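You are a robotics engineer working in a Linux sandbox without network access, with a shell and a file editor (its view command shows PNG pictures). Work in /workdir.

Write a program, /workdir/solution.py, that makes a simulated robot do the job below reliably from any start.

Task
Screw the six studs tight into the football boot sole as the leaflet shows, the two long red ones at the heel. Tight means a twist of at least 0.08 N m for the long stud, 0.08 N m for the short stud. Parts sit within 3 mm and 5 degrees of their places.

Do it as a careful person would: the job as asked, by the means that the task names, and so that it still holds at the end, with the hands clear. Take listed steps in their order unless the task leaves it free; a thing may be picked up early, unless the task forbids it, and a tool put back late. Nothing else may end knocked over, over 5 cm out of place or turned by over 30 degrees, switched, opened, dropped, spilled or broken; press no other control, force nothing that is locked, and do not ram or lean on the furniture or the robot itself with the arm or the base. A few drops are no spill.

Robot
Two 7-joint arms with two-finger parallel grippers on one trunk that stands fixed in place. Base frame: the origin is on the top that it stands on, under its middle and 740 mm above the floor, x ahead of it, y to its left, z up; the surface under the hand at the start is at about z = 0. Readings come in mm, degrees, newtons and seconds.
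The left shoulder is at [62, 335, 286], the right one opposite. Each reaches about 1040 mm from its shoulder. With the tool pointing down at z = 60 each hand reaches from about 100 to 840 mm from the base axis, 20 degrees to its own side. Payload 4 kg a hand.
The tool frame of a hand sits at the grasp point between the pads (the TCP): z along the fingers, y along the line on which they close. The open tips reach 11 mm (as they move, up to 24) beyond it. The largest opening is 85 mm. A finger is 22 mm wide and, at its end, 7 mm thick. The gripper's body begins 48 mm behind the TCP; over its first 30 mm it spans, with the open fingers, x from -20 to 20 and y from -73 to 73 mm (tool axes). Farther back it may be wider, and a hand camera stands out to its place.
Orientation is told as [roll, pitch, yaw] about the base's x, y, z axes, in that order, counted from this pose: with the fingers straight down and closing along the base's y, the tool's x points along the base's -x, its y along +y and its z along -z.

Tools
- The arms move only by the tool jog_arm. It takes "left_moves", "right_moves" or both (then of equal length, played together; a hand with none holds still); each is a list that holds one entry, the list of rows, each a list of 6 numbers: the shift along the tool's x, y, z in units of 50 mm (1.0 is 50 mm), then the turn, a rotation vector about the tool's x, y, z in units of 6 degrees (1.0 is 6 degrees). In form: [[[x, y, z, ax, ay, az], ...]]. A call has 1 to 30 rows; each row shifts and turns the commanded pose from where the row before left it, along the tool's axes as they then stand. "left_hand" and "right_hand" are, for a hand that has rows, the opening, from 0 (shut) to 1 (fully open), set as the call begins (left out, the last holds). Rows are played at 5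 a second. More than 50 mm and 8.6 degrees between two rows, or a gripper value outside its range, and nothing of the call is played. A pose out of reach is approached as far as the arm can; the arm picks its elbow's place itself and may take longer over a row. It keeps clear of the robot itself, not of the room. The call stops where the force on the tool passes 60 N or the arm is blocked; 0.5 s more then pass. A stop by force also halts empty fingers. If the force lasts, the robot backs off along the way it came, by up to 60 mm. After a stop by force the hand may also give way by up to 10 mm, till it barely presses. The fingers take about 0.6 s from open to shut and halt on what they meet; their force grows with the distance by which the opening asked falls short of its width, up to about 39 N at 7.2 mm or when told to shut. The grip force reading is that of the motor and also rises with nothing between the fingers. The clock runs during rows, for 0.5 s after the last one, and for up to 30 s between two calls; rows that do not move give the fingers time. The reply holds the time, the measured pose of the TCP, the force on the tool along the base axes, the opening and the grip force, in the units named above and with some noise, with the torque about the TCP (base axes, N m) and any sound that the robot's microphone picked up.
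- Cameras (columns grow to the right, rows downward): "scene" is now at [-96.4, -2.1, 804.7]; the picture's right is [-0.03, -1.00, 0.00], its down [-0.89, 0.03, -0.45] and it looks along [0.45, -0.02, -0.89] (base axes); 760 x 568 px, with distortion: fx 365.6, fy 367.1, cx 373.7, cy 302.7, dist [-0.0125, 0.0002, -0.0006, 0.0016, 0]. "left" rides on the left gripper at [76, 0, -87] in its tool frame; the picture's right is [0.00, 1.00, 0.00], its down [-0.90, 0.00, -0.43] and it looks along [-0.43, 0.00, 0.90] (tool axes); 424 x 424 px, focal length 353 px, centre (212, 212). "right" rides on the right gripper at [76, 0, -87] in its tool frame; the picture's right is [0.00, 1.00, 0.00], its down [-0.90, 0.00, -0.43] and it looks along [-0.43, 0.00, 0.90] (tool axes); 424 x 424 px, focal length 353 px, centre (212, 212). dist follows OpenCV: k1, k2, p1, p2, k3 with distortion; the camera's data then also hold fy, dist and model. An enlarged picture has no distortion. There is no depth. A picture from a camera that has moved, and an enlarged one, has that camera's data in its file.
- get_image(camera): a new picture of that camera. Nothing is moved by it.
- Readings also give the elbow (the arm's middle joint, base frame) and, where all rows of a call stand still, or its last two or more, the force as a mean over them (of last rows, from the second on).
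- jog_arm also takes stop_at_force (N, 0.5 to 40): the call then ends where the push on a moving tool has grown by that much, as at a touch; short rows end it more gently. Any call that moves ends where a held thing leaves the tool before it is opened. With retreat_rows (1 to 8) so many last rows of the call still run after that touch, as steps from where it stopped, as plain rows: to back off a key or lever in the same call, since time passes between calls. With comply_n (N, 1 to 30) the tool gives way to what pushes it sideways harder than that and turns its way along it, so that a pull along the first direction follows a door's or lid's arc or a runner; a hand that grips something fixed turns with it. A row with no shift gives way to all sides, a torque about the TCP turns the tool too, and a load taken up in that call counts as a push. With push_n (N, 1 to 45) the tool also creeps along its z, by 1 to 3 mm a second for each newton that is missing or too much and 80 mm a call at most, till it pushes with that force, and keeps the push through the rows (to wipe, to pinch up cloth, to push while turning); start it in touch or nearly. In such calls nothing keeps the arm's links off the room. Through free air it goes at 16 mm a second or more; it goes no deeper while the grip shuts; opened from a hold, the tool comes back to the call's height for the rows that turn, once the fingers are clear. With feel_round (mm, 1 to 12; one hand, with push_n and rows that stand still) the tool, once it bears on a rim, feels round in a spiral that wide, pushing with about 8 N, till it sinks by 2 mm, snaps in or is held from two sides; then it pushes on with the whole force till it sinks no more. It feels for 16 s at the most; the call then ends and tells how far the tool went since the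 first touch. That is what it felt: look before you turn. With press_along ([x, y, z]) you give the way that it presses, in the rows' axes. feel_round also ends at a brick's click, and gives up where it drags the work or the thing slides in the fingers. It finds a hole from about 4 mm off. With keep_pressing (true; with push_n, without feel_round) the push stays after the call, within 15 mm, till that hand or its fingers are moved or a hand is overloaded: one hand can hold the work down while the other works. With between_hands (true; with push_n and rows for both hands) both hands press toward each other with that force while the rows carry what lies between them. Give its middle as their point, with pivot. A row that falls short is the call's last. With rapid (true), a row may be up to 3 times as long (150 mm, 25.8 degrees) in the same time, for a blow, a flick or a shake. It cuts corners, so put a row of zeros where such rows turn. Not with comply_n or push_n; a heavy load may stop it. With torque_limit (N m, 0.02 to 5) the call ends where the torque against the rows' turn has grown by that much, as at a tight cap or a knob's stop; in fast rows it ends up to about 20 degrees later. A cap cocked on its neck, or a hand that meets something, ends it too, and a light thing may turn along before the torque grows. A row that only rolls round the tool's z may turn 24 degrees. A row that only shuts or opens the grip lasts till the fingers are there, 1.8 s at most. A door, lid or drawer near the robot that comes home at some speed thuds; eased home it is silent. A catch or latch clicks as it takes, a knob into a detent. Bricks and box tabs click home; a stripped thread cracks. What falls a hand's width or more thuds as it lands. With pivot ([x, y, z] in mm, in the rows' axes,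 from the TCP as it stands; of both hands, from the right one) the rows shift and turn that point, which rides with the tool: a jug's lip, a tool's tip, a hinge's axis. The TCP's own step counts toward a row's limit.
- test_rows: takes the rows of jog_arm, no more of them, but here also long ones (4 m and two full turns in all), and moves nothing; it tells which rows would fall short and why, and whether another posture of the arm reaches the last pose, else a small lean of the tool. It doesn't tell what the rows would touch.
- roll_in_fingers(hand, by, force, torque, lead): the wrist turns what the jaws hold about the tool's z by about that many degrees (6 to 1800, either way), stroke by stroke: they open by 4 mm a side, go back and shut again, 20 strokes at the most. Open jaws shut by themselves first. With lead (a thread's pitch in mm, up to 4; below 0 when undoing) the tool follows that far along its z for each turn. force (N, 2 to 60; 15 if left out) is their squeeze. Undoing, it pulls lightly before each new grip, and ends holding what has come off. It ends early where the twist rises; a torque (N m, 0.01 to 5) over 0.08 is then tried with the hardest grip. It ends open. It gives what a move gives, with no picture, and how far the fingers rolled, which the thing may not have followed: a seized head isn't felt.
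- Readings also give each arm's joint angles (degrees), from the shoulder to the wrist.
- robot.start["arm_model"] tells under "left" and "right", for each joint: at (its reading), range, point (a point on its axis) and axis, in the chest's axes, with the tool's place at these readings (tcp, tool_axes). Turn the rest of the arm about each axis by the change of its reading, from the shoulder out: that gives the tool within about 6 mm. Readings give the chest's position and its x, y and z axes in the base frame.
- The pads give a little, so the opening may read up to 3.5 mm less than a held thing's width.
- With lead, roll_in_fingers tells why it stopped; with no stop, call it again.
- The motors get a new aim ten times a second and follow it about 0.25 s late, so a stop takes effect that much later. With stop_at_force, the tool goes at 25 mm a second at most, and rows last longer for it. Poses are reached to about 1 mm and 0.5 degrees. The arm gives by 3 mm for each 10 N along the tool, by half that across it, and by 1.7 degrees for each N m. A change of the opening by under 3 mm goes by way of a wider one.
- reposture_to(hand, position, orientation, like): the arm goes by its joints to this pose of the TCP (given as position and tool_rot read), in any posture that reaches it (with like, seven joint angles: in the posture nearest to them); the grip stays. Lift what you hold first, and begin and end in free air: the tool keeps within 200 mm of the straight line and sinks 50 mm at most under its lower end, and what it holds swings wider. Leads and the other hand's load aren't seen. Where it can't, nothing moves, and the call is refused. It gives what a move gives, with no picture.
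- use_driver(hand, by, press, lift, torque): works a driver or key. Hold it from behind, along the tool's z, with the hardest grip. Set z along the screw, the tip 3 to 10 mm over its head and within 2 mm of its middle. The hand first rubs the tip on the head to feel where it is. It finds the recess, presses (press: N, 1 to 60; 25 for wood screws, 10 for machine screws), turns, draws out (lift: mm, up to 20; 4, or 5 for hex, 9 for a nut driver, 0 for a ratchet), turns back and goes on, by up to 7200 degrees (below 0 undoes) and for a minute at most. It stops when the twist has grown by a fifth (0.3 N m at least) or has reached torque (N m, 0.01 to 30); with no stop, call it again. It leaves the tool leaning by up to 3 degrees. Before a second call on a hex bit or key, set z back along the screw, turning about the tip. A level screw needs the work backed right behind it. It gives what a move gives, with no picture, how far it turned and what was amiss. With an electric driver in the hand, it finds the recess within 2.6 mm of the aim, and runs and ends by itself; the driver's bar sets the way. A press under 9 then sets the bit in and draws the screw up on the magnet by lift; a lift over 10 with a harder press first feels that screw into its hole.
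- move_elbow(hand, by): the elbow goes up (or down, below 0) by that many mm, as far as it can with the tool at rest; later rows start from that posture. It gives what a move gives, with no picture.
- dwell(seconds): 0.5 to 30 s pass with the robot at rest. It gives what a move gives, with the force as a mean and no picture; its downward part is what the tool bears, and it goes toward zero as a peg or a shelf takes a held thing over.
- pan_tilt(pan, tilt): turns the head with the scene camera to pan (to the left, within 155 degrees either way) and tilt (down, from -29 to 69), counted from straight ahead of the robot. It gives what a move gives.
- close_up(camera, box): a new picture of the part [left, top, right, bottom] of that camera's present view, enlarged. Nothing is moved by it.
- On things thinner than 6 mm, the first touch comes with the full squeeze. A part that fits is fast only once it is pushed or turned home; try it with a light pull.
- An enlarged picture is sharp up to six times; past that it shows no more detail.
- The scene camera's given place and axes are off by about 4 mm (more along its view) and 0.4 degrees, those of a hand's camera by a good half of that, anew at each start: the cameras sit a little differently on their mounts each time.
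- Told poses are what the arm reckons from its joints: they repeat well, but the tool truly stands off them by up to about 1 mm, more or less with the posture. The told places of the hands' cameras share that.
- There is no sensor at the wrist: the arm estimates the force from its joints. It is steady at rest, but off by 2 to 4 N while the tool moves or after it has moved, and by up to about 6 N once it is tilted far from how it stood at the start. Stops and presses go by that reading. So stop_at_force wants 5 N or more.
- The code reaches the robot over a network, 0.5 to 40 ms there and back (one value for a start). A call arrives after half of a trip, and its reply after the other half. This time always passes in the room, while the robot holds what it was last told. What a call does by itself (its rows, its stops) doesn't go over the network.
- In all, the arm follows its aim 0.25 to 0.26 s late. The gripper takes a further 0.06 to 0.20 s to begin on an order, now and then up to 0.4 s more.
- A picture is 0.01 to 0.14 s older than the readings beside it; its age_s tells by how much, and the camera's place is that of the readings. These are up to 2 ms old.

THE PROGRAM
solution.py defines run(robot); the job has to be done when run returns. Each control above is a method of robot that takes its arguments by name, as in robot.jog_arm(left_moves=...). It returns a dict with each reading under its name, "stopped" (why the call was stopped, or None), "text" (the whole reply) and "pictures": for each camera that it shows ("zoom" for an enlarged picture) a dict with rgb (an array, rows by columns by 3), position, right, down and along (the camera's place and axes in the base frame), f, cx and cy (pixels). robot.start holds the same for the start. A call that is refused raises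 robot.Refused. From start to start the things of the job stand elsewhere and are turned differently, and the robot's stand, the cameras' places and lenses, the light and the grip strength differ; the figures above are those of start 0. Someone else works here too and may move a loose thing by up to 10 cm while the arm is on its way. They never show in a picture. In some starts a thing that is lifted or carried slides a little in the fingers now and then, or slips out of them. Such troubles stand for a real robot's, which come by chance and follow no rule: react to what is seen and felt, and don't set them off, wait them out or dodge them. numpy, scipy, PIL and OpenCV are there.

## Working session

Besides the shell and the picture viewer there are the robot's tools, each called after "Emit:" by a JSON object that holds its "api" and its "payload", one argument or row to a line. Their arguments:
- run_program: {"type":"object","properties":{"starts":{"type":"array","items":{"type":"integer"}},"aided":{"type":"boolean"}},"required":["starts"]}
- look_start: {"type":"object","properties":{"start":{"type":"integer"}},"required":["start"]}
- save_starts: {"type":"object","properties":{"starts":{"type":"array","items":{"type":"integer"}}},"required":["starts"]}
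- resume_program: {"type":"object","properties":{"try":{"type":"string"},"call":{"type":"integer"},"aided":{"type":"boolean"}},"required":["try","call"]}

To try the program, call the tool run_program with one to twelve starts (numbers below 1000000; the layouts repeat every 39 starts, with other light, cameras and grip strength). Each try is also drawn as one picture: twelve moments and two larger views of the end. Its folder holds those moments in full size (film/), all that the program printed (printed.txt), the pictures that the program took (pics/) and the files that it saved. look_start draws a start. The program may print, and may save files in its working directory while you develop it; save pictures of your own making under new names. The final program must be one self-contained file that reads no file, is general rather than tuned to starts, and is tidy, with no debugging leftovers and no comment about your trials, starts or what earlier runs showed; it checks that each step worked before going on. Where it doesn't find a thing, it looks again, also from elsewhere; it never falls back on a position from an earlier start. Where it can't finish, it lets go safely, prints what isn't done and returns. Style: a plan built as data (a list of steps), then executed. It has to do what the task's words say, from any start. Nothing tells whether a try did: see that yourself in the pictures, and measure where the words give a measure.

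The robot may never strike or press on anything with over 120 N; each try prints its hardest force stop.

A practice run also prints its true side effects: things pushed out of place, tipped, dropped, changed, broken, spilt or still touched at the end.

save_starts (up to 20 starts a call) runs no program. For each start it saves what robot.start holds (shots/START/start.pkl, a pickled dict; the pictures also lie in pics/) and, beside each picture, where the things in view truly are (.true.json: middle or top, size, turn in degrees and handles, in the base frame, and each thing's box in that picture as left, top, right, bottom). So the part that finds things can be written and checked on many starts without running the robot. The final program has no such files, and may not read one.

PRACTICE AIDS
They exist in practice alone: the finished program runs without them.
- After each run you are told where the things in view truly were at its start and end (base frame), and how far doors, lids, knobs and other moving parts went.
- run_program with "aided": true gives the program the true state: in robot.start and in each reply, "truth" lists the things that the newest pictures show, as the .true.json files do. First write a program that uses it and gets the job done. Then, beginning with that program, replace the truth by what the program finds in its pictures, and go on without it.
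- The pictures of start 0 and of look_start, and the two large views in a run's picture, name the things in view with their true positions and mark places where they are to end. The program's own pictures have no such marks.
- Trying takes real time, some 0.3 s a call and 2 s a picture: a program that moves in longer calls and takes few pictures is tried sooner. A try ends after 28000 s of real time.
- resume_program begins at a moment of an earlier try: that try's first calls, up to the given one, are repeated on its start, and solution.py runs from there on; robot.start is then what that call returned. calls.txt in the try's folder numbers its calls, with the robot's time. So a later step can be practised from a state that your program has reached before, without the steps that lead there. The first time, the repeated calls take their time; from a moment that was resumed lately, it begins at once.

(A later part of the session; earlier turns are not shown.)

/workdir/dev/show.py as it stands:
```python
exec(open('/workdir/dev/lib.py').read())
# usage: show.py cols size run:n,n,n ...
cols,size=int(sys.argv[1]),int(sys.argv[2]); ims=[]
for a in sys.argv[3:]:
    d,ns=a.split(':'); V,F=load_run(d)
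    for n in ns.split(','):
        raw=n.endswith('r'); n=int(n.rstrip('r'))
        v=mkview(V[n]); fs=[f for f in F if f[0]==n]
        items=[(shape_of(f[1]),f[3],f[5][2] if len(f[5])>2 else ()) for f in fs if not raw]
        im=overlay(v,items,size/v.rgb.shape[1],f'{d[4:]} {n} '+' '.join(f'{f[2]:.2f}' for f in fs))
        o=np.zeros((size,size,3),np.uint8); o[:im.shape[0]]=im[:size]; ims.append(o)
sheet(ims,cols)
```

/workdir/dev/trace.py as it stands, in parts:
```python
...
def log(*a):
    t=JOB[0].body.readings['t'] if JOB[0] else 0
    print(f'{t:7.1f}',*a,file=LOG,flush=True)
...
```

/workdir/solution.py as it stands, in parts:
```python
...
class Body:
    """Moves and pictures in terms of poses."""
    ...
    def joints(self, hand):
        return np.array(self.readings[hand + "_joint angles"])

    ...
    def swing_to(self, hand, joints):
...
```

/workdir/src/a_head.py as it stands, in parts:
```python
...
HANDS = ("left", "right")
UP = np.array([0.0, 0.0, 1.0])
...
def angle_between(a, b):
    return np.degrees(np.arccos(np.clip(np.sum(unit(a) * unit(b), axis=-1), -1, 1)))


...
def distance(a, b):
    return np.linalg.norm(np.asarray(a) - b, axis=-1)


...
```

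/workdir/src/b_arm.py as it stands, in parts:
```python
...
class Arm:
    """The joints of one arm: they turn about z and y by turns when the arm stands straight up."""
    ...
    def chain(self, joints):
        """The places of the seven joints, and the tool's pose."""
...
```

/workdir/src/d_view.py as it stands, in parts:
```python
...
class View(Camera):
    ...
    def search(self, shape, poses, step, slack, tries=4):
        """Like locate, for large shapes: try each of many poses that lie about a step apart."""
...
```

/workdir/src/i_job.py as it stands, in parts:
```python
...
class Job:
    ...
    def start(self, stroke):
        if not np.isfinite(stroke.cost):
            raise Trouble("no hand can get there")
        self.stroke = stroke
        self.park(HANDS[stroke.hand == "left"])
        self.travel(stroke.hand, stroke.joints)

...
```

```bash
cd /workdir && cat > /tmp/legs.py <<'E'
exec(open('/workdir/dev/lib.py').read())
import re
rows=[]
for d in sorted(glob.glob('/workdir/runs/01[45]_start*')):
    s=int(d.split('start')[1]); st=pickle.load(open(f'/workdir/shots/{s}/start.pkl','rb'))
    arms={h:Arm(st['arm_model'][h],np.array(st['chest position'])) for h in HANDS}
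    L=open(d+'/log.txt').read().split('\n'); last=None
    for i,l in enumerate(L):
        if 'REFUSED' in l:
            h=l.split()[2]; a,b=[np.array(x.split(),float) for x in re.findall(r'\[(.*?)\]',l)]; rows.append((s,h,a,b,0,arms[h]))
        elif 'repo' in l and ' q [' in l and 'repo' in L[i-1] and ' q [' in L[i-1] and l.split()[2]==L[i-1].split()[2]:
            h={'l':'left','r':'right'}[l.split()[2]]
            a,b=[np.array(re.search(r' q \[(.*?)\]',x)[1].split(),float) for x in (L[i-1],l)]; rows.append((s,h,a,b,1,arms[h]))
out=[]
for s,h,a,b,ok,arm in rows:
    J=np.linspace(a,b,41); P,T=arm.chain(J); way=T[:,:3,3]
    dev=distance(way,np.linspace(way[0],way[-1],41)).max(); sink=min(way[0,2],way[-1,2])-way[:,2].min()
    tilt=angle_between(T[:,:3,2],-UP)
    out.append((ok,s,h[0],dev,sink,way[:,2].min(),way[0,2],way[-1,2],tilt[0],tilt.max(),tilt[-1],tilt.min(),a,b,distance(way[0],way[-1])))
for o in out:
    if not o[0] or o[12][5]*o[13][5]<0 or o[4]>10: print(o[0],o[1],o[2],'dev %.0f sink %.0f zmin %.0f z %.0f %.0f tilt %.0f %.0f %.0f min %.0f'%o[3:12],o[12].astype(int),o[13].astype(int),round(o[14]))
print(len(out))
E
python3 /tmp/legs.py | sort -s -k1,1
```

```text
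0 1 l dev 127 sink 0 zmin 166 z 810 166 tilt 60 60 0 min 0 [  0 -15   0  45   0  90   0] [-7 27  0 99  0 54  7] 658
0 11 r dev 82 sink 0 zmin 135 z 135 290 tilt 19 59 59 min 18 [ 44  22  -3 120  26  47  51] [ 27  33 -14  96  80 -17   0] 434
0 11 r dev 145 sink 0 zmin 151 z 239 151 tilt 43 81 81 min 43 [ 34  24 -13 108  57   9  30] [  7  66 -15  84 133 -91 -30] 201
0 11 r dev 120 sink 2 zmin 180 z 239 183 tilt 43 83 83 min 43 [ 34  24 -13 108  57   9  30] [  5  62 -15  90 122 -86 -33] 154
0 11 r dev 144 sink 7 zmin 186 z 239 193 tilt 43 78 78 min 43 [ 34  24 -13 108  57   9  30] [  6  56 -12  93 137 -93 -13] 240
0 11 l dev 70 sink 0 zmin 244 z 244 257 tilt 58 58 34 min 34 [ 58  42   3  85 -86 -20  25] [ 53  21   9 101 -45  48   4] 292
0 11 l dev 94 sink 11 zmin 156 z 244 167 tilt 58 58 34 min 31 [ 58  42   3  85 -86 -20  25] [ 29  30  -1 106 -31  66 -17] 415
0 11 l dev 91 sink 6 zmin 238 z 244 247 tilt 58 58 34 min 33 [ 58  42   3  85 -86 -20  25] [ 31  22   4 101 -36  71 -18] 364
0 11 l dev 91 sink 0 zmin 244 z 244 271 tilt 58 58 37 min 37 [ 58  42   3  85 -86 -20  25] [ 22  34   2  78 -41  71   1] 227
0 11 l dev 117 sink 18 zmin 174 z 244 192 tilt 58 58 32 min 27 [ 58  42   3  85 -86 -20  25] [ 25  26  -6 106 -18  74  -4] 473
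0 11 l dev 130 sink 0 zmin 173 z 244 173 tilt 58 58 0 min 0 [ 58  42   3  85 -86 -20  25] [ -1   5   0 130   0  45 101] 640
0 11 l dev 77 sink 0 zmin 207 z 244 207 tilt 58 58 24 min 24 [ 58  42   3  85 -86 -20  25] [  7  22 -24 107 -19  46 105] 343
0 11 l dev 31 sink 0 zmin 196 z 244 196 tilt 58 58 38 min 38 [ 58  42   3  85 -86 -20  25] [ 31  27 -12 109 -41  11  56] 195
0 11 l dev 44 sink 0 zmin 244 z 244 253 tilt 58 58 42 min 42 [ 58  42   3  85 -86 -20  25] [ 32  20   7 109 -43  13  70] 280
0 11 l dev 137 sink 0 zmin 184 z 347 184 tilt 63 63 11 min 11 [ 59  32   6  88 -88 -17  27] [ -4   1   5 133  -2  35 103] 658
0 11 l dev 123 sink 0 zmin 173 z 347 173 tilt 63 63 0 min 0 [ 59  32   6  88 -88 -17  27] [ -1   5   0 130   0  45  61] 641
0 11 l dev 99 sink 0 zmin 218 z 347 218 tilt 63 63 22 min 22 [ 59  32   6  88 -88 -17  27] [  8   8   7 121 -19  32  56] 524
0 11 l dev 127 sink 0 zmin 189 z 347 189 tilt 63 63 9 min 9 [ 59  32   6  88 -88 -17  27] [  2   5   8 127  -5  40  69] 627
0 11 l dev 114 sink 0 zmin 172 z 347 172 tilt 63 63 8 min 8 [ 59  32   6  88 -88 -17  27] [  0  10   0 125  -8  39  44] 588
0 11 l dev 42 sink 0 zmin 258 z 347 258 tilt 63 63 39 min 39 [ 59  32   6  88 -88 -17  27] [ 37  20  12 106 -42  21  36] 254
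0 11 l dev 119 sink 0 zmin 173 z 347 173 tilt 63 63 0 min 0 [ 59  32   6  88 -88 -17  27] [  1   5   0 130   0  45 -61] 633
0 11 l dev 42 sink 0 zmin 259 z 347 259 tilt 63 63 39 min 39 [ 59  32   6  88 -88 -17  27] [ 38  17   6 110 -32  17 -30] 241
0 11 l dev 39 sink 0 zmin 252 z 347 252 tilt 63 63 41 min 41 [ 59  32   6  88 -88 -17  27] [ 25  20  -1 109 -42  14 -13] 273
0 11 l dev 101 sink 0 zmin 173 z 275 173 tilt 53 53 0 min 0 [  48   30    6   97 -100  -14    9] [  1   5   0 130   0  45 -61] 520
0 11 l dev 83 sink 0 zmin 197 z 275 197 tilt 53 54 16 min 16 [  48   30    6   97 -100  -14    9] [ 15  15  -3 114 -10  37 -46] 310
0 11 l dev 78 sink 2 zmin 143 z 146 203 tilt 30 41 41 min 28 [  43   19   -4  130 -138  -48   41] [ 53  22  -2 118 -94   7  18] 398
0 11 l dev 71 sink 2 zmin 143 z 146 175 tilt 30 36 36 min 28 [  43   19   -4  130 -138  -48   41] [ 53  21   3 123 -90   6  19] 334
0 11 l dev 91 sink 0 zmin 149 z 149 194 tilt 24 41 40 min 24 [  52   18  -20  128 -136  -46   31] [ 60  26 -10 113 -70  14  19] 344
0 11 l dev 78 sink 0 zmin 148 z 149 196 tilt 24 39 39 min 24 [  52   18  -20  128 -136  -46   31] [ 55  18  -1 125 -81  22  16] 241
0 11 l dev 67 sink 0 zmin 171 z 205 171 tilt 41 41 29 min 29 [ 53  15 -17 130 -93 -30  24] [ 60  22  -8 117 -42  24  11] 230
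0 11 l dev 67 sink 13 zmin 135 z 149 148 tilt 31 34 34 min 27 [  43   19   -3  130 -138  -49   41] [ 44  24  -9 124 -96   4  21] 341
0 11 l dev 60 sink 2 zmin 146 z 149 191 tilt 31 38 38 min 29 [  43   19   -3  130 -138  -49   41] [ 44  20   5 122 -91   7  21] 306
0 11 l dev 53 sink 5 zmin 143 z 149 172 tilt 31 36 36 min 28 [  43   19   -3  130 -138  -49   41] [ 24  21  -5 124 -89   8  33] 249
0 11 l dev 49 sink 0 zmin 155 z 160 155 tilt 36 38 34 min 34 [ 44  26  -2 118 -92  -3  26] [ 44  32  -2 105 -49  42  13] 181
0 11 l dev 112 sink 0 zmin 160 z 160 171 tilt 36 37 19 min 18 [ 44  26  -2 118 -92  -3  26] [ 29  23  -4 109  -8  65  -4] 240
0 11 l dev 52 sink 10 zmin 137 z 147 149 tilt 30 32 32 min 27 [  43   19   -3  130 -139  -49   41] [ 31  21  -3 128 -94   7  21] 238
0 11 l dev 41 sink 0 zmin 168 z 168 201 tilt 34 39 39 min 34 [  40   18    0  128 -101   -3   19] [ 34  17  -1 125 -62  42  -4] 186
0 11 l dev 52 sink 14 zmin 148 z 168 162 tilt 34 45 45 min 33 [  40   18    0  128 -101   -3   19] [ 24  26  -9 129 -58  50   0] 247
0 11 l dev 71 sink 0 zmin 168 z 168 226 tilt 34 50 50 min 34 [  40   18    0  128 -101   -3   19] [ 36  18 -10 129 -62  56 -19] 348
0 23 l dev 39 sink 0 zmin 810 z 810 877 tilt 60 92 92 min 60 [  0 -15   0  45   0  90   0] [ -3 -14   5  71 -37  37  11] 164
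0 23 l dev 108 sink 0 zmin 817 z 817 981 tilt 61 114 114 min 61 [ -1 -15   0  44   0  90   0] [-14 -10  -8  70 -68  14 -17] 236
0 23 l dev 147 sink 2 zmin 168 z 343 170 tilt 72 72 18 min 18 [-63  23 -72 137  74 -36  10] [ 26  31 -14  96  -7  40 -76] 220
0 26 l dev 117 sink 16 zmin 153 z 183 168 tilt 39 39 31 min 26 [ 43  24 -16 120 -83 -17 -10] [ 41  21  -8 121 -17  65  -9] 340
0 26 l dev 92 sink 4 zmin 155 z 183 159 tilt 39 39 28 min 27 [ 43  24 -16 120 -83 -17 -10] [ 50  24   1 115 -30  58   3] 263
0 26 l dev 56 sink 0 zmin 183 z 183 234 tilt 39 40 37 min 37 [ 43  24 -16 120 -83 -17 -10] [ 38  13 -19 121 -48  40 -28] 268
0 26 l dev 49 sink 0 zmin 157 z 183 157 tilt 39 40 25 min 25 [ 43  24 -16 120 -83 -17 -10] [ 42  21 -11 120 -35  28  -6] 169
0 26 l dev 71 sink 0 zmin 183 z 183 193 tilt 39 40 22 min 22 [ 43  24 -16 120 -83 -17 -10] [ 56  16  10 116 -33  47  -8] 185
0 26 l dev 96 sink 2 zmin 171 z 183 173 tilt 39 40 0 min 0 [ 43  24 -16 120 -83 -17 -10] [  1   5   0 130   0  45 -81] 418
0 26 l dev 27 sink 0 zmin 183 z 183 194 tilt 39 40 32 min 32 [ 43  24 -16 120 -83 -17 -10] [ 20  16 -11 123 -49  23 -48] 103
0 33 l dev 48 sink 0 zmin 193 z 193 267 tilt 46 46 44 min 44 [ 12  21  -1 128 -87 -34  -1] [ 22   9  -2 124 -48   4 -15] 299
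0 33 l dev 123 sink 8 zmin 152 z 193 160 tilt 46 46 27 min 25 [ 12  21  -1 128 -87 -34  -1] [ 33  16   8 128 -42  46 -35] 426
0 37 r dev 72 sink 3 zmin 158 z 165 161 tilt 43 43 36 min 36 [  30   22  -18  135 -115  -56  -17] [ 44  22  -9 126 -58  -7 -63] 354
0 37 r dev 61 sink 0 zmin 164 z 185 164 tilt 40 40 17 min 17 [ 48  21 -13 125 -62 -12 -53] [ 66  20  -8 115 -10  31 -88] 209
0 37 r dev 140 sink 13 zmin 150 z 163 179 tilt 0 57 57 min 0 [ 32  21   0 110   0  49 -32] [-12  35  -4 119  79 -45 -20] 222
0 6 l dev 69 sink 0 zmin 250 z 298 250 tilt 53 58 43 min 43 [ 18  18 -16 113 -54  -6  74] [  40   31  -29   97 -111  -58   30] 118
0 6 l dev 105 sink 0 zmin 192 z 298 192 tilt 53 57 37 min 37 [ 18  18 -16 113 -54  -6  74] [  50   37  -34   97 -125  -78   17] 247
0 6 l dev 103 sink 0 zmin 155 z 298 155 tilt 53 55 39 min 38 [ 18  18 -16 113 -54  -6  74] [  37   38  -19  100 -132  -73   16] 236
0 6 l dev 83 sink 0 zmin 281 z 298 281 tilt 53 60 44 min 44 [ 18  18 -16 113 -54  -6  74] [  39   28  -27   95 -117  -66   13] 78
0 6 l dev 146 sink 9 zmin 142 z 151 206 tilt 30 49 49 min 27 [  44   18   -2  130 -139  -48   41] [ 31  34 -28 108 -65  27  94] 474
0 6 l dev 60 sink 0 zmin 268 z 268 348 tilt 51 58 52 min 51 [ 27  28 -28 105 -76  -2  77] [ 17  36 -42  80 -29  49 127] 145
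0 6 l dev 35 sink 0 zmin 134 z 190 134 tilt 41 45 45 min 41 [  5  19 -37 133  67 -10  57] [  6  28   0 138 116 -50 -18] 156
0 6 l dev 40 sink 0 zmin 134 z 155 134 tilt 35 45 45 min 35 [  1  20 -38 138  61  -8  48] [  6  28   0 138 116 -50 -18] 102
0 6 l dev 49 sink 0 zmin 134 z 184 134 tilt 42 45 45 min 42 [ 13  23 -42 132  58  -9  46] [  6  28   0 138 116 -50 -18] 180
0 6 l dev 116 sink 11 zmin 137 z 148 340 tilt 31 67 67 min 24 [-44  19   2 130 139 -49 -41] [ 25  16  36 124  88  47 -88] 315
0 6 l dev 98 sink 1 zmin 146 z 148 261 tilt 31 46 46 min 27 [-44  19   2 130 139 -49 -41] [  12   10   23  126   71   30 -119] 227
1 35 l dev 42 sink 0 zmin 369 z 369 673 tilt 56 84 84 min 56 [  14   18  -46  106 -108  -12  -33] [  9   6 -31  85 -72  23 -23] 305
1 1 r dev 101 sink 0 zmin 140 z 209 140 tilt 17 44 44 min 9 [ -5  14  -5 113 -19  56 -43] [ -1  38 -12 108  45 -10 -30] 293
1 11 r dev 63 sink 0 zmin 270 z 270 478 tilt 61 61 54 min 54 [ -2  34 -29 106  55 -18  -4] [  3   8 -41  92   4  28  -4] 253
1 11 l dev 82 sink 7 zmin 134 z 141 156 tilt 33 33 12 min 4 [-21  20  -1 133  64 -10 -10] [-10  11  -5 129  -6  51 -26] 240
1 12 l dev 44 sink 0 zmin 186 z 286 186 tilt 63 63 34 min 34 [  7  17 -11 130  56 -37  -2] [  7  22  -8 116  19   9 -17] 219
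1 12 l dev 44 sink 15 zmin 144 z 186 159 tilt 34 34 19 min 10 [  7  22  -8 116  19   9 -17] [  7  28  -4 103 -20  56 -29] 148
1 12 r dev 92 sink 0 zmin 126 z 589 126 tilt 70 70 58 min 58 [ 37  17   0  72 -33  25  17] [ 74  49   1 100 -68 -39  34] 501
1 15 r dev 87 sink 0 zmin 788 z 788 994 tilt 92 117 109 min 92 [ -2   2   1  75 103 -39 -36] [  2  -7   2  60  53  26 -18] 356
1 15 r dev 91 sink 0 zmin 846 z 846 1007 tilt 96 121 110 min 96 [  40   -2  -17   72 -105  -41   -3] [ 15  -8 -13  59 -53  26  -2] 190
1 2 l dev 91 sink 0 zmin 340 z 738 340 tilt 83 84 52 min 52 [  8  -2   1  79 -56  35  17] [   3   10  -12  113 -110  -19   32] 431
1 2 l dev 92 sink 0 zmin 220 z 321 220 tilt 51 52 30 min 30 [  1   5  -2 122 -67   6 100] [   0    5    2  129 -138  -47   72] 334
1 2 l dev 46 sink 0 zmin 187 z 319 187 tilt 52 55 53 min 52 [ 13  18  -9 106  40   6  30] [  8  31  11 120  80 -47  20] 155
1 2 l dev 43 sink 22 zmin 165 z 187 231 tilt 53 78 78 min 53 [  8  31  11 120  80 -47  20] [  2  43  30 133 119 -99   6] 273
1 2 l dev 127 sink 6 zmin 141 z 255 147 tilt 56 56 30 min 28 [ 22  15  46 137  98 -67 -27] [  28   21    2  126   39   49 -135] 202
1 23 l dev 143 sink 0 zmin 130 z 539 130 tilt 51 58 58 min 51 [34  4 -6 81 27 50 -5] [ 63  43  -3 119  41 -42 -12] 646
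1 23 l dev 146 sink 0 zmin 144 z 726 144 tilt 91 91 29 min 29 [-11 -12  25  97 -73  13  -4] [ -20   22    1  124 -139  -46   -8] 622
1 23 l dev 85 sink 0 zmin 744 z 744 916 tilt 91 109 99 min 91 [  -8   -8   19   91 -113  -13  -19] [ -6 -11   8  68 -57  39  -9] 404
1 23 l dev 43 sink 0 zmin 804 z 804 995 tilt 94 117 116 min 94 [  -9   -6   11   82 -127  -15   -6] [ -5  -9   8  69 -83  20  -5] 313
1 23 l dev 49 sink 24 zmin 142 z 199 167 tilt 34 67 67 min 34 [-81  14 -42 130  44   8  -4] [-121   49  -37  138   89  -40   24] 74
1 23 l dev 78 sink 11 zmin 135 z 213 146 tilt 39 39 30 min 21 [  3  14 -32 129 -90 -12  48] [  -8   27  -44  127 -148  -67    1] 315
1 23 l dev 33 sink 0 zmin 158 z 218 158 tilt 40 40 25 min 25 [-48  10  -7 131 -93 -12  82] [-89   8 -18 140 -46  28  98] 170
1 23 l dev 88 sink 0 zmin 216 z 359 216 tilt 55 57 30 min 30 [-16  -1  10 124 -63   4  46] [  -8   11    2  122 -142  -53   65] 235
1 23 l dev 45 sink 0 zmin 335 z 335 355 tilt 53 58 56 min 53 [  3   4 -14 122 -68   4  90] [  -1   -1   -6  126 -100  -34   84] 307
1 24 r dev 80 sink 0 zmin 158 z 171 158 tilt 22 53 53 min 22 [  8  20  -4 115  30  32 -65] [  5  43 -12 101  82 -27 -49] 325
1 24 r dev 42 sink 0 zmin 244 z 244 583 tilt 58 76 76 min 58 [ -4  34 -28 108  85 -24   5] [ -1   8 -36  92  67  12  14] 345
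1 24 l dev 146 sink 16 zmin 141 z 455 157 tilt 66 66 54 min 38 [  3   6 -10 107  81   8   6] [ -1  33  -5 131 140 -64  -5] 564
1 24 l dev 76 sink 0 zmin 453 z 453 769 tilt 82 94 93 min 82 [  1  12  37 120  79 -75  -3] [12 -2 28 83 43  8 -4] 390
1 24 l dev 76 sink 0 zmin 128 z 510 128 tilt 58 58 58 min 58 [36 16 -2 77 -3 29  1] [ 73  46  -1 109 -10 -33   5] 550
1 26 l dev 66 sink 0 zmin 175 z 175 254 tilt 28 57 57 min 28 [-32   6   9 139 -48  11 -62] [   3   13    5  137 -106  -59  -30] 107
1 26 l dev 112 sink 0 zmin 130 z 613 130 tilt 78 79 57 min 57 [ 37  18 -17  75 -34  12  18] [ 78  51 -28 104 -73 -65  39] 558
1 26 l dev 50 sink 0 zmin 155 z 155 206 tilt 42 42 3 min 2 [ 61  36  -3 104 -39  -2  28] [ 42  20  21 103  -9  61  22] 411
1 33 l dev 60 sink 26 zmin 167 z 193 193 tilt 64 64 46 min 46 [   0   34    0  132 -128  -72   14] [ 12  21  -1 128 -87 -34  -1] 361
1 37 r dev 46 sink 0 zmin 302 z 327 302 tilt 51 53 49 min 49 [-25   1 -17 125  70  11 -75] [  3   6  -3 123 106 -24 -66] 295
1 37 r dev 41 sink 0 zmin 196 z 208 196 tilt 38 45 45 min 38 [  5  12  -1 129 -48   2 -81] [ 24  20  -4 128 -99 -41 -35] 50
1 37 r dev 54 sink 0 zmin 323 z 323 544 tilt 63 69 68 min 63 [ -5  22 -22 113  66 -24   0] [  6  -2 -42 100  24  15  10] 305
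1 37 r dev 86 sink 0 zmin 836 z 836 992 tilt 110 123 112 min 110 [  8  22 -22  60  80 -62   9] [  3   4 -12  53  40  14   4] 418
1 37 r dev 149 sink 0 zmin 218 z 346 218 tilt 55 56 31 min 31 [-26  -2 -16 127  64   1 -60] [ 19  11  -1 122 144 -58 -58] 445
1 37 r dev 75 sink 0 zmin 134 z 214 134 tilt 44 44 1 min 1 [ 19  25  -4 112  78  -2 -10] [ 39  28  -1 105   2  48  31] 240
1 37 r dev 54 sink 2 zmin 147 z 225 149 tilt 29 58 58 min 29 [ 12  24 -20 102  20  27 -34] [ -6  38  -8 129  48 -45 -13] 108
1 37 r dev 44 sink 0 zmin 140 z 234 140 tilt 65 65 27 min 27 [ -1  28  -4 131  55 -50  22] [ 22  27  -1 114  23  14  -2] 103
1 37 r dev 91 sink 0 zmin 322 z 322 364 tilt 38 58 57 min 38 [-36  -7  -2 123  29  32 -84] [-18   2 -12 122  88 -12 -72] 385
1 37 r dev 58 sink 0 zmin 871 z 871 915 tilt 109 110 95 min 95 [ 18   6 -16  72  67 -17 -40] [ 11  -5  -6  59  34  36 -20] 353
1 37 r dev 89 sink 0 zmin 283 z 283 311 tilt 39 52 51 min 39 [-35  -4  -5 129  47  32 -72] [ -6   4  -2 125  97 -13 -66] 405
1 37 r dev 89 sink 10 zmin 153 z 163 234 tilt 39 39 32 min 13 [  6  31 -12 111  50   0 -36] [ 33  24  -9 100 -33  60 -55] 414
500
```

```bash
cd /workdir && grep -n -E ' 2(5|6)[0-9]\.[0-9] s' runs/015_start26/calls.txt; python3 - <<'E'
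import pickle
d=pickle.load(open('/workdir/shots/26/start.pkl','rb')); print(d['arm_model']['left']['range'])
E
cat dev/exp.py | head -20
```

```text
154:154 258.4 s reposture_to
155:155 263.4 s reposture_to
156:156 265.4 s jog_arm
157:157 267.7 s reposture_to
[[-175.0, 175.0], [-126.0, 126.0], [-175.0, 175.0], [2.0, 145.0], [-175.0, 175.0], [-117.0, 117.0], [-175.0, 175.0]]

def _run(robot):
    job=Job(robot); job.get_ready(); B=job.body; P=job.planner
    for hand in HANDS:
        # mast from the side
        side=1 if hand=='left' else -1
        best=None
        for tgt,eye in (((0,0,170),(260,side*300,300)),):
            tgt=np.array(tgt,float); eye=np.array(eye,float); a=unit(tgt-eye); r=unit(np.cross(a,UP)); d=np.cross(a,r)
            Rs=np.array([ (turn(2,k)@np.array([r,d,a])).T@CAMERA_AXES for k in range(0,360,30)])
            tools=frame(eye-Rs@CAMERA_PLACE,Rs); c,j=P.postures(hand,tools[:,None],P.others(hand)); c+=crowding(np.minimum(*P.hand_gaps(hand,tools,P.others(hand)+[P.lid()]))-8,20)
            i=c.argmin()
            try:
                job.start(Stroke(c[i],hand,j[i],tools[i])); B.order('dwell',seconds=.5); log('MAST',B.look(hand).n)
            except Trouble: pass
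        name='middle 1'; place=job.room.socket(name)
        for yaw in range(0,360,60):
            tool=frame(place+30*UP,turn(2,yaw)@FINGERS_DOWN)
            st=cheapest(P.strokes(hand,tool[None],frame(place)).values())
            if st.hand is None: continue
```

```bash
cd /workdir && cat > dev/exp2.py <<'E'

def run(robot):
    np.set_printoptions(precision=0,suppress=True,linewidth=200)
    B=Body.__new__(Body); B.robot=robot; B.readings=robot.start
    import pickle
    d=pickle.load(open('/workdir/shots/26/start.pkl','rb')) if 'arm_model' not in robot.start else robot.start
    B.arms={h:Arm(d['arm_model'][h],np.array(d['chest position'])) for h in HANDS}
    h='left'; home=B.joints(h).copy(); print(home)
    def go(q,tag=''):
        t0=B.readings['t']
        try: B.swing_to(h,np.array(q,float)); print('ok ',tag,np.array(q),B.joints(h),round(B.readings['t']-t0,1)); return True
        except Trouble as e: print('NO ',tag,np.array(q),str(e)[-60:]); return False
    goals=[[41,21,-8,121,-17,65,-9],[42,21,-11,120,-35,28,-6],[20,16,-11,123,-49,23,-48]]
    for g in goals:
        for share in (1,.75,.5,.25):
            q=home+share*(np.array(g)-home)
            if go(q,share):
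                if share<1: go(g,'rest')
                if not go(home,'back'):
                    go(q,'back1'); go(home,'back2')
                break
    for j in range(7):
        for dlt in (-40,40):
            q=home.copy(); q[j]+=dlt
            T=B.arms[h].chain(np.linspace(home,q,9))[1]
            if T[:,2,3].min()<140 or abs(q[3])>143 or (j==0 and dlt>0): continue
            if go(q,f'j{j}'): go(home,'back')
E
cat src/*.py dev/exp2.py > solution.py
```

```text
(no output)
```

Emit:
{"api": "resume_program", "payload": {
  "try": "015_start26",
  "call": 155
}}

```text
start 26: the program ran to its end; ended at 347 s after 43 calls; force stops 0; side effects: st stud4 is still touched; picture: runs/016_start26/film.png
truly, at the start (base frame, mm): boot sole middle [227.0, 131.0, 29.0], turned 109.0 degrees; long stud middle [332.0, -182.0, 12.0], turned -69.0 degrees; long stud middle [96.0, 578.0, 12.0], turned 80.0 degrees; short stud middle [95.0, 427.0, 10.0], turned 70.0 degrees; short stud middle [196.0, -55.0, 19.0], turned -29.0 degrees; short stud middle [258.0, 484.0, 18.0], turned -88.0 degrees; short stud middle [229.0, -294.0, 9.0], turned -38.0 degrees; stud board middle [226.0, 525.0, 11.0], turned -96.0 degrees; second stud board middle [196.0, -143.0, 11.0], turned -94.0 degrees
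truly, at the end (base frame, mm): boot sole middle [227.0, 131.0, 29.0], turned 109.0 degrees; long stud middle [241.0, 30.0, 70.0], turned -4.0 degrees; long stud middle [280.0, 43.0, 70.0], turned 36.0 degrees; short stud middle [194.0, 156.0, 67.0], turned 15.0 degrees; short stud middle [247.0, 174.0, 67.0], turned -85.0 degrees; short stud middle [426.0, -96.0, 160.0], turned 70.0 degrees; short stud middle [229.0, -294.0, 9.0], turned -38.0 degrees; second stud board middle [196.0, -143.0, 11.0], turned -94.0 degrees
 it found no way there; nothing moved
NO  0.75 [ 26.  18. -12. 122. -58.  13. -38.] posture_to was refused: it found no way there; nothing moved
ok  0.5 [ 31.  20. -13. 121. -66.   3. -29.] [ 31.  20. -13. 122. -71.   3. -24.] 1.8
ok  rest [ 20  16 -11 123 -49  23 -48] [ 20.  16. -11. 123. -49.  23. -48.] 1.7
NO  back [ 43.  24. -16. 120. -83. -17. -10.] posture_to was refused: it found no way there; nothing moved
ok  back1 [ 31.  20. -13. 121. -66.   3. -29.] [ 32.  20. -12. 121. -67.   3. -29.] 1.8
ok  back2 [ 43.  24. -16. 120. -83. -17. -10.] [ 43.  24. -16. 120. -82. -17. -11.] 1.7
ok  j0 [  3.  24. -16. 120. -83. -17. -10.] [  5.  24. -13. 120. -84. -16. -10.] 2.5
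ok  back [ 43.  24. -16. 120. -83. -17. -10.] [ 43.  24. -15. 119. -85. -16.  -8.] 2.4
ok  j1 [ 43. -16. -16. 120. -83. -17. -10.] [ 40. -16. -17. 120. -83. -16. -10.] 2.5
ok  back [ 43.  24. -16. 120. -83. -17. -10.] [ 43.  24. -15. 120. -82. -16. -11.] 2.5
ok  j2 [ 43.  24. -56. 120. -83. -17. -10.] [ 44.  24. -53. 119. -85. -15.  -9.] 2.6
ok  back [ 43.  24. -16. 120. -83. -17. -10.] [ 43.  25. -15. 120. -83. -17. -10.] 2.4
ok  j2 [ 43.  24.  24. 120. -83. -17. -10.] [ 42.  24.  23. 120. -83. -17. -10.] 2.4
ok  back [ 43.  24. -16. 120. -83. -17. -10.] [ 43.  24. -15. 120. -84. -16. -10.] 2.5
ok  j3 [ 43.  24. -16.  80. -83. -17. -10.] [ 43.  24. -16.  80. -83. -16. -10.] 2.6
ok  back [ 43.  24. -16. 120. -83. -17. -10.] [ 43.  24. -16. 120. -84. -16. -10.] 2.5
ok  j4 [  43.   24.  -16.  120. -123.  -17.  -10.] [  41.   25.  -18.  120. -122.  -17.  -11.] 2.7
ok  back [ 43.  24. -16. 120. -83. -17. -10.] [ 43.  24. -16. 120. -82. -16. -12.] 2.7
ok  j4 [ 43.  24. -16. 120. -43. -17. -10.] [ 41.  25. -18. 120. -44. -17. -10.] 2.8
ok  back [ 43.  24. -16. 120. -83. -17. -10.] [ 44.  24. -14. 120. -84. -16.  -9.] 2.7
ok  j5 [ 43.  24. -16. 120. -83. -57. -10.] [ 44.  24. -14. 120. -84. -56. -10.] 2.8
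ok  back [ 43.  24. -16. 120. -83. -17. -10.] [ 43.  24. -16. 119. -85. -16.  -8.] 2.7
ok  j5 [ 43.  24. -16. 120. -83.  23. -10.] [ 42.  24. -16. 119. -82.  23. -11.] 2.7
ok  back [ 43.  24. -16. 120. -83. -17. -10.] [ 44.  24. -14. 120. -84. -16. -10.] 2.8
ok  j6 [ 43.  24. -16. 120. -83. -17. -50.] [ 43.  24. -16. 120. -81. -16. -52.] 2.7
ok  back [ 43.  24. -16. 120. -83. -17. -10.] [ 44.  24. -14. 120. -83. -16. -11.] 2.8
ok  j6 [ 43.  24. -16. 120. -83. -17.  30.] [ 44.  24. -14. 120. -83. -16.  30.] 2.7
ok  back [ 43.  24. -16. 120. -83. -17. -10.] [ 42.  25. -16. 120. -84. -17.  -9.] 2.7
```

```bash
cd /workdir && head -30 runs/016_start26/printed.txt | cut -c1-170
```

```text
[ 43.  24. -16. 120. -83. -17. -10.]
NO  1 [ 41.  21.  -8. 121. -17.  65.  -9.] posture_to was refused: it found no way there; nothing moved
NO  0.75 [ 41.  22. -10. 121. -34.  45.  -9.] posture_to was refused: it found no way there; nothing moved
ok  0.5 [ 42.  23. -12. 120. -50.  24. -10.] [ 42.  23. -12. 120. -50.  24. -10.] 2.8
ok  rest [ 41  21  -8 121 -17  65  -9] [ 41.  21.  -8. 121. -17.  65.  -9.] 2.8
NO  back [ 43.  24. -16. 120. -83. -17. -10.] posture_to was refused: it found no way there; nothing moved
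ok  back1 [ 42.  23. -12. 120. -50.  24. -10.] [ 41.  23. -14. 120. -49.  24. -11.] 2.8
ok  back2 [ 43.  24. -16. 120. -83. -17. -10.] [ 44.  24. -14. 120. -85. -16.  -9.] 2.8
NO  1 [ 42.  21. -11. 120. -35.  28.  -6.] posture_to was refused: it found no way there; nothing moved
NO  0.75 [ 42.  22. -12. 120. -47.  17.  -7.] posture_to was refused: it found no way there; nothing moved
ok  0.5 [ 42.  23. -13. 120. -59.   6.  -8.] [ 42.  23. -14. 120. -60.   6.  -7.] 2.0
ok  rest [ 42  21 -11 120 -35  28  -6] [ 42.  21. -11. 120. -35.  28.  -6.] 2.0
NO  back [ 43.  24. -16. 120. -83. -17. -10.] posture_to was refused: it found no way there; nothing moved
ok  back1 [ 42.  23. -13. 120. -59.   6.  -8.] [ 42.  23. -14. 120. -53.   6. -13.] 1.9
ok  back2 [ 43.  24. -16. 120. -83. -17. -10.] [ 43.  24. -15. 120. -84. -16. -10.] 2.0
NO  1 [ 20.  16. -11. 123. -49.  23. -48.] posture_to was refused: it found no way there; nothing moved
NO  0.75 [ 26.  18. -12. 122. -58.  13. -38.] posture_to was refused: it found no way there; nothing moved
ok  0.5 [ 31.  20. -13. 121. -66.   3. -29.] [ 31.  20. -13. 122. -71.   3. -24.] 1.8
ok  rest [ 20  16 -11 123 -49  23 -48] [ 20.  16. -11. 123. -49.  23. -48.] 1.7
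NO  back [ 43.  24. -16. 120. -83. -17. -10.] posture_to was refused: it found no way there; nothing moved
ok  back1 [ 31.  20. -13. 121. -66.   3. -29.] [ 32.  20. -12. 121. -67.   3. -29.] 1.8
ok  back2 [ 43.  24. -16. 120. -83. -17. -10.] [ 43.  24. -16. 120. -82. -17. -11.] 1.7
ok  j0 [  3.  24. -16. 120. -83. -17. -10.] [  5.  24. -13. 120. -84. -16. -10.] 2.5
ok  back [ 43.  24. -16. 120. -83. -17. -10.] [ 43.  24. -15. 119. -85. -16.  -8.] 2.4
ok  j1 [ 43. -16. -16. 120. -83. -17. -10.] [ 40. -16. -17. 120. -83. -16. -10.] 2.5
ok  back [ 43.  24. -16. 120. -83. -17. -10.] [ 43.  24. -15. 120. -82. -16. -11.] 2.5
ok  j2 [ 43.  24. -56. 120. -83. -17. -10.] [ 44.  24. -53. 119. -85. -15.  -9.] 2.6
ok  back [ 43.  24. -16. 120. -83. -17. -10.] [ 43.  25. -15. 120. -83. -17. -10.] 2.4
ok  j2 [ 43.  24.  24. 120. -83. -17. -10.] [ 42.  24.  23. 120. -83. -17. -10.] 2.4
ok  back [ 43.  24. -16. 120. -83. -17. -10.] [ 43.  24. -15. 120. -84. -16. -10.] 2.5
```

```bash
cd /workdir && awk '$1>=385 && $1<=470' runs/015_start12/log.txt | cut -c1-260; cat runs/015_start12/printed.txt | tail -5; grep -n -E ' 4[2-4][0-9]\.[0-9] s' runs/015_start12/calls.txt
```

```text
  386.3    jog_ r [436.7  12.5 118.7] tilt 5.4 F [-0.8, 1.1, -0.5] w 25.5  stops so far: 1, the hardest at 60 N
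  386.3    view 71 short 0.70 [433.83  15.17  63.17] tilt 0.5 az 157 x 15.5 d [ 0.04 -0.4   2.67] 0.1s
  386.3 >> seat short toe
  386.3 >> inspect
  386.3    stroke right 0.6 swing 0.0
  387.6    jog_ r [436.4  12.2 130.2] tilt 5.4 F [0.4, 0.2, -0.6] w 25.5  stops so far: 1, the hardest at 60 N
  390.9    repo r [ 328.  -386.5  173.9] tilt 0.2 F [0.0, 0.5, 0.1] w 25.5  stops so far: 1, the hardest at 60 N dq 2 q [-10.   7.   2. 128.  -1.  46. -27.]
  391.9    view 72 boards [(0.73, array([ 299.13, -365.14]), np.float64(11.9))]
  391.9    view 72 spots [('short', 325, -389, 19), ('short', 221, -259, 10)]
  391.9    view 73 short 0.79 [ 325.72 -385.16   15.93] tilt 44.1 az -101 x -79.9 d  0.8s
  391.9    loose [ 325.64 -385.1    15.61] tilt 44.1 az -101 x -79.9
  391.9    direct 4.4 1.2s
  391.9    planned right 2.5 [-11.88   0.    28.36] slant 35.0 spin 0.0
  391.9 >> pick
  391.9    stroke right 2.5 swing 0.0
  397.6    repo r [ 324.3 -401.2  134.4] tilt 12.7 F [-0.9, 0.2, 0.6] w 25.5  stops so far: 1, the hardest at 60 N dq 2 q [-23.  18.   2. 124. -11.  49. -80.]
  401.1    jog_ r [ 323.9 -401.4   69.6] tilt 13.1 F [-0.2, 0.5, 0.6] w 25.5  stops so far: 1, the hardest at 60 N
  401.1    view 74 short 0.78 [ 324.41 -385.84   15.8 ] tilt 44.1 az -101 x -79.6 d [-1.23 -0.74  0.2 ] 0.0s
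  403.1    jog_ r [ 322.8 -401.8   49.9] tilt 13.1 F [-0.4, 0.9, 0.8] w 25.5  stops so far: 1, the hardest at 60 N
  404.6    jog_ r [ 323.2 -402.7   41.9] tilt 12.7 F [0.4, 0.9, 0.0] w 25.5  stops so far: 1, the hardest at 60 N
  406.3    jog_ r [ 323.2 -402.7   41.9] tilt 12.7 F [-0.1, 0.4, 0.3] w 16.7  stops so far: 1, the hardest at 60 N
  407.8    jog_ r [ 323.3 -403.    84.8] tilt 12.7 F [-0.5, -0.1, 0.5] w 16.7  stops so far: 1, the hardest at 60 N
  407.8    view 75 short 0.65 [ 324.76 -386.18   58.55] tilt 44.3 az -98 x -83.0 d [ 0.17 -0.14 -0.07] 0.1s
  407.8    load [-12.36   0.2   28.65] slant 34.9 side -1.9
  407.8 >> set_in toe 2
  407.8    stroke right 1.9 swing 35.0
  409.8    jog_ r [ 323.5 -403.   133.9] tilt 12.7 F [0.1, 0.3, -0.6] w 16.7  stops so far: 1, the hardest at 60 N
  413.1    repo r [ 508.7 -287.6  164. ] tilt 28.4 F [-1.0, -0.1, 1.5] w 16.7  stops so far: 1, the hardest at 60 N dq 0 q [ 25.  28.   0. 107.  38.  50. -99.]
  415.6    repo r [441.6  72.4 135.4] tilt 35.0 F [-0.7, -1.6, 1.1] w 16.7  stops so far: 1, the hardest at 60 N dq 0 q [  64.   37.   -0.  101.   54.   42. -113.]
  417.1    jog_ r [441.7  72.6 121.6] tilt 35.0 F [-0.6, -0.1, 1.3] w 16.7  stops so far: 1, the hardest at 60 N
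  417.1    view 76 short 0.65 [448.46  72.84  91.12] tilt 0.3 az -167 x 19.4 d [0.41 0.12 0.08] 0.1s
  417.1    load [-12.     0.02  28.82] slant 34.6 side -2.1
  417.1    view 77 socket 0.00 [448.11  72.73  58.  ] tilt 0.0 az 0 x 0.0 d [0. 0. 0.] 0.0s
  417.1 !! the socket 'toe 2' is not where it was
  417.1 >> recover
  418.6    jog_ l [375.8 329.  809.5] tilt 59.8 F [0.9, 2.4, 0.7] w 25.5  stops so far: 1, the hardest at 60 N
  418.6    stroke right 0.5 swing 0.0
  419.9    jog_ r [441.3  72.9 132.4] tilt 35.0 F [-0.4, -0.6, -0.3] w 16.7  stops so far: 1, the hardest at 60 N
  423.5    repo r [ 322.3 -325.   174.6] tilt 0.1 F [-0.7, -0.3, -0.9] w 16.7  stops so far: 1, the hardest at 60 N dq 4 q [   5.    5.    4.  130.   -1.   45. -120.]
  423.5 >> survey
  424.6    view 79 sole 0.54 [364.39  66.41] -13.5
  424.6    view 80 sole 0.54 [364.65  66.21] -13.4
  424.6    view 79 boards [(0.65, array([311.2 , 297.36]), np.float64(-3.6))]
  424.6    view 80 boards [(0.56, array([ 309.61, -366.48]), np.float64(12.4)), (0.66, array([311.79, 296.6 ]), np.float64(-3.8))]
  424.6    view 81 boards [(0.53, array([ 309.73, -367.12]), np.float64(12.6))]
  424.6    view 79 spots [('short', 263, 34, 10)]
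  424.6    view 80 spots [('short', 262, 35, 10)]
  424.6    view 81 spots []
  424.6 >> seat short toe
  424.6 >> set_in toe 2
  424.6    stroke right 1.9 swing 35.0
  430.2    repo r [452.   81.3 135.5] tilt 34.9 F [-0.3, -0.4, -0.3] w 16.7  stops so far: 1, the hardest at 60 N dq 1 q [  65.   47.    1.   78.   37.   66. -121.]
  431.7    jog_ r [450.7  81.3 121.4] tilt 34.4 F [-0.9, -0.3, 0.7] w 16.7  stops so far: 1, the hardest at 60 N
  431.7    view 82 short 0.66 [456.75  79.04  90.84] tilt 3.2 az -122 x 48.3 d [ 0.25  0.61 -0.02] 0.1s
  431.7    load [-12.17  -0.61  28.76] slant 34.6 side 0.8
  431.7    view 83 socket 0.00 [454.34  81.82  58.  ] tilt 0.0 az 0 x 0.0 d [-3.2   3.49  0.  ] 0.0s
  431.7 !! the socket 'toe 2' is not where it was
  431.7 >> recover
  433.3    jog_ l [375.8 329.  809.5] tilt 59.8 F [0.6, 2.4, 0.5] w 25.5  stops so far: 1, the hardest at 60 N
  433.3    stroke right 0.5 swing 0.0
  434.5    jog_ r [450.8  81.1 132.4] tilt 34.4 F [0.2, -0.4, 1.1] w 16.7  stops so far: 1, the hardest at 60 N
  438.5    repo r [ 322.7 -324.6  174.5] tilt 0.1 F [0.6, 0.8, -0.3] w 0.0 stopped (right hand): the held thing left the tool; the commanded pose is now the measured one heard: thud stops so far: 1, the hardest at 60 N stopped (right hand): the held thing left
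  438.5 !! the right arm did not arrive: stopped (right hand): the held thing left the tool; the commanded pose is now the measured one
  438.5 >> recover
  439.8    jog_ l [375.8 329.  809.5] tilt 59.8 F [0.4, 2.6, 0.5] w 25.5  stops so far: 1, the hardest at 60 N
  441.5    jog_ r [ 322.7 -324.6  174.5] tilt 0.1 F [0.8, 0.7, -0.3] w 25.8  stops so far: 1, the hardest at 60 N
  448.4    repo r [ 376.3 -328.4  809.6] tilt 59.7 F [-0.9, -1.1, 0.9] w 25.8  stops so far: 1, the hardest at 60 N dq 0 q [  0. -15.   0.  45.   0.  90.  -0.]
  448.4 >> survey
  449.4    view 85 sole 0.55 [364.44  66.27] -13.4
  449.4    view 86 sole 0.53 [364.72  66.56] -13.7
  449.4    view 85 boards [(0.63, array([311.2 , 297.26]), np.float64(-3.6))]
  449.4    view 86 boards [(0.57, array([ 310.48, -366.16]), np.float64(13.0)), (0.66, array([311.67, 296.71]), np.float64(-3.9))]
  449.4    view 87 boards [(0.54, array([ 309.65, -367.13]), np.float64(12.5))]
  449.4    view 85 spots []
  449.4    view 86 spots [('short', 328, -311, 19), ('short', 263, 34, 12)]
  449.4    view 87 spots [('short', 328, -311, 19)]
  449.4 >> seat short toe
  449.4 >> inspect
  449.4    stroke right 0.7 swing 0.0
  456.0    repo r [ 322.2 -321.1  174.1] tilt 0.2 F [0.7, 1.3, 0.9] w 25.8  stops so far: 1, the hardest at 60 N dq 0 q [  1.   5.  -0. 129.  -0.  46.  58.]
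  457.0    view 88 boards [(0.69, array([ 298.39, -363.44]), np.float64(11.9))]
  457.0    view 88 spots [('short', 312, -307, 19), ('short', 267, -489, 10), ('short', 211, -457, 10)]
  457.0    view 89 short 0.72 [ 306.91 -302.54   19.04] tilt 102.3 az -22 x 87.9 d  0.8s
  457.0    loose [ 306.83 -302.64   18.62] tilt 102.3 az -22 x 87.9
  457.0    direct 10.7 0.3s
  457.0    planned right 6.8 [ 0.88  0.   29.6 ] slant -45.0 spin 60.0
  457.0 >> pick
  457.0    stroke right 6.8 swing 0.0
  461.5    repo r [ 329.1 -335.4  169.7] tilt 25.9 F [-0.5, 1.1, 0.3] w 25.8  stops so far: 1, the hardest at 60 N dq 1 q [-14.  26. -14. 109.   2.  72. 105.]
  464.6    repo r [ 330.6 -312.4  127.7] tilt 57.3 F [0.0, -0.4, -1.1] w 25.8  stops so far: 1, the hardest at 60 N dq 1 q [-27.  57. -31.  91.   3.  92. 152.]
  468.1    jog_ r [ 330.4 -311.9   61.6] tilt 57.4 F [-0.4, -0.2, 0.5] w 25.8  stops so far: 1, the hardest at 60 N
  468.1    view 90 short 0.75 [ 306.41 -303.51   19.13] tilt 102.4 az -22 x 88.4 d [-0.42 -0.87  0.51] 0.0s
While trying to set in the second toe stud: the socket 'toe 2' is not where it was.
While trying to set in the second toe stud: the socket 'toe 2' is not where it was.
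While trying to set in the second toe stud: the right arm did not arrive: stopped (right hand): the held thing left the tool; the commanded pose is now the measured one.
All six studs are tight.
end 509.0 [] 190 MB 48 cpu
248:248 423.5 s reposture_to
249:249 424.6 s pan_tilt
250:250 424.6 s get_image
251:251 424.6 s close_up
252:252 425.2 s close_up
253:253 425.3 s close_up
254:254 425.4 s close_up
255:255 430.2 s reposture_to
256:256 431.7 s jog_arm
257:257 431.7 s close_up
258:258 431.9 s close_up
259:259 433.3 s jog_arm
260:260 434.5 s jog_arm
261:261 438.5 s reposture_to
262:262 439.8 s jog_arm
263:263 441.5 s jog_arm
264:264 448.4 s reposture_to
265:265 449.4 s pan_tilt
266:266 449.4 s get_image
267:267 449.4 s close_up
```

```bash
cd /workdir && grep -n -m1 -B14 -A6 'stops so far' runs/015_start12/log.txt | cut -c1-220; python3 dev/show.py 3 400 015_start12:77r,83r,76 015_start6:48r,54r,60r; grep -n -B5 "not where it was" runs/015_start6/log.txt | cut -c1-150 | head -30
```

```text
166-  185.1    view 36 spots [('short', 503, 100, 10), ('short', 446, 120, 10), ('short', 437, 254, 10), ('short', 304, 133, 19)]
167-  185.1    view 37 short 0.73 [444.29 258.85   9.7 ] tilt 102.3 az -158 x -47.8 d  0.6s
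168-  185.1    loose [444.29 258.82   9.6 ] tilt 102.3 az -158 x -47.8
169-  185.1    direct 9.8 0.6s
170-  185.1    planned right 5.8 [-14.29   0.    25.47] slant 80.0 spin 0.0
171-  185.1 >> pick
172-  185.1    stroke right 5.8 swing 0.0
173-  192.8    repo l [376.3 328.7 809.7] tilt 60.2 F [-1.1, 0.8, -1.3] w 25.5  dq 0 q [ -0. -15.  -0.  45.   0.  90.  -0.]
174-  196.8    repo r [602.2 -44.9 534.5] tilt 39.0 F [-1.0, -0.2, 1.1] w 25.5  dq 3 q [31. 17. -3. 57. 12. 69. 62.]
175-  200.6    repo r [422.7 250.2 131.6] tilt 22.4 F [0.4, -0.4, 0.7] w 25.5  dq 2 q [ 64.  48.  -2.  70.  23.  47. 124.]
176-  204.6    jog_ r [423.3 250.1  55.6] tilt 22.4 F [-0.2, 0.0, 1.2] w 25.5 
177-  204.6    view 38 short 0.76 [443.72 258.28   9.85] tilt 102.3 az -158 x -48.0 d [-0.57 -0.53  0.24] 0.0s
178-  206.6    jog_ r [421.7 250.   36.2] tilt 22.4 F [-0.2, 0.2, 0.8] w 25.5 
179-  208.1    jog_ r [423.1 249.4  27.5] tilt 22.2 F [-0.4, -0.4, 0.6] w 25.5 
180:  209.2    jog_ r [422.7 250.9  34.2] tilt 22.6 F [-1.3, -0.2, 1.9] w 0.0 stopped in row 2 (right hand): the force on the tool passed its limit at 60 N (the readings are from after the stop); the commanded pose is no
181-  209.2 !! the fingers shut to 0.0 mm, not on a stud
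182-  209.2 >> recover
183-  210.5    jog_ l [376.2 328.7 809.7] tilt 60.1 F [-0.3, 1.2, -1.9] w 25.5  stops so far: 1, the hardest at 60 N
184-  212.2    jog_ r [422.5 250.6  34.3] tilt 22.5 F [-1.7, 0.3, 0.8] w 25.8  stops so far: 1, the hardest at 60 N
185-  214.5    jog_ r [422.5 251.4 131.1] tilt 22.5 F [-0.3, -0.9, 0.0] w 25.8  stops so far: 1, the hardest at 60 N
186-  218.4    repo r [603.4 -49.2 534.1] tilt 38.9 F [-0.2, -0.2, 0.8] w 25.8  stops so far: 1, the hardest at 60 N dq 0 q [32. 17. -2. 57. 12. 69. 61.]
219-  252.9    repo l [258.1  85.3 135.5] tilt 45.3 F [1.1, -1.4, 0.7] w 16.8  dq 2 q [ 10.  48. -32.  97.  -5.  77. 142.]
220-  254.5    jog_ l [257.3  85.2 119.4] tilt 44.8 F [2.1, -1.5, 1.6] w 16.8 
221-  254.5    view 47 short 0.57 [247.61  84.99  90.28] tilt 0.5 az 126 x -149.9 d [ 0.17 -0.4   0.3 ] 0.1s
222-  254.5    load [-13.64  -0.27  27.49] slant 45.1 side 0.5
223-  254.5    view 48 socket 0.00 [241.09  84.95  58.  ] tilt 0.0 az 0 x 0.0 d [-6.64 -0.81  0.  ] 0.0s
224:  254.5 !! the socket 'middle 2' is not where it was
--
245-  267.2    repo l [255.   91.8 134.7] tilt 45.1 F [3.7, 0.9, 0.7] w 16.8  dq 2 q [ -7.  39. -32. 118. -24.  54. 137.]
246-  268.7    jog_ l [255.9  92.2 119.8] tilt 45.1 F [3.4, -0.2, 0.2] w 16.8 
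247-  268.7    view 53 short 0.55 [248.46  85.83  90.61] tilt 0.2 az 35 x -49.9 d [ 0.16 -0.12 -0.12] 0.1s
248-  268.7    load [-13.76  -0.47  27.54] slant 44.9 side 0.6
249-  268.7    view 54 socket 0.00 [243.21  81.44  58.  ] tilt 0.0 az 0 x 0.0 d [-4.52 -4.33 -0.  ] 0.0s
250:  268.7 !! the socket 'middle 2' is not where it was
--
281-  292.6    repo l [247.9  76.2 134.3] tilt 45.0 F [1.0, -1.9, 1.2] w 16.8  dq 1 q [  50.   49.  -31.   92. -151.  -92.   -3.]
282-  294.1    jog_ l [248.4  76.2 120.3] tilt 45.0 F [0.2, -1.1, 1.3] w 16.8 
283-  294.1    view 59 short 0.59 [248.58  86.05  91.18] tilt 0.5 az 144 x 179.9 d [0.33 0.11 0.08] 0.1s
284-  294.1    load [-13.63  -0.14  27.56] slant 45.3 side 0.1
285-  294.1    view 60 socket 0.00 [248.93  88.91  58.  ] tilt 0.0 az 0 x 0.0 d [1.21 3.14 0.  ] 0.0s
286:  294.1 !! the socket 'middle 2' is not where it was
--
311-  314.8    repo l [256.   80.7 133.9] tilt 45.5 F [0.6, -3.0, 0.4] w 16.8  dq 0 q [ 18.  56. -46.  87.  14.  91. 143.]
312-  316.3    jog_ l [256.6  80.7 120.1] tilt 45.0 F [0.9, -1.4, -0.3] w 16.8 
313-  316.3    view 65 short 0.58 [248.14  85.52  90.62] tilt 0.5 az 125 x -120.2 d [ 0.06 -0.13 -0.36] 0.1s
314-  316.3    load [-13.96  -0.22  27.73] slant 45.4 side 0.3
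315-  316.3    view 66 socket 0.00 [242.16  88.56  58.  ] tilt 0.0 az 0 x 0.0 d [-5.6  2.8  0. ] 0.0s
316:  316.3 !! the socket 'middle 2' is not where it was
--
346-  341.6    repo l [251.   95.9 135. ] tilt 45.2 F [3.0, -0.2, 1.2] w 16.8  dq 1 q [  5.  28.  -1. 138. 117. -50. -18.]
347-  343.2    jog_ l [250.7  94.6 119.7] tilt 45.7 F [2.3, 1.2, 2.5] w 16.8 
```

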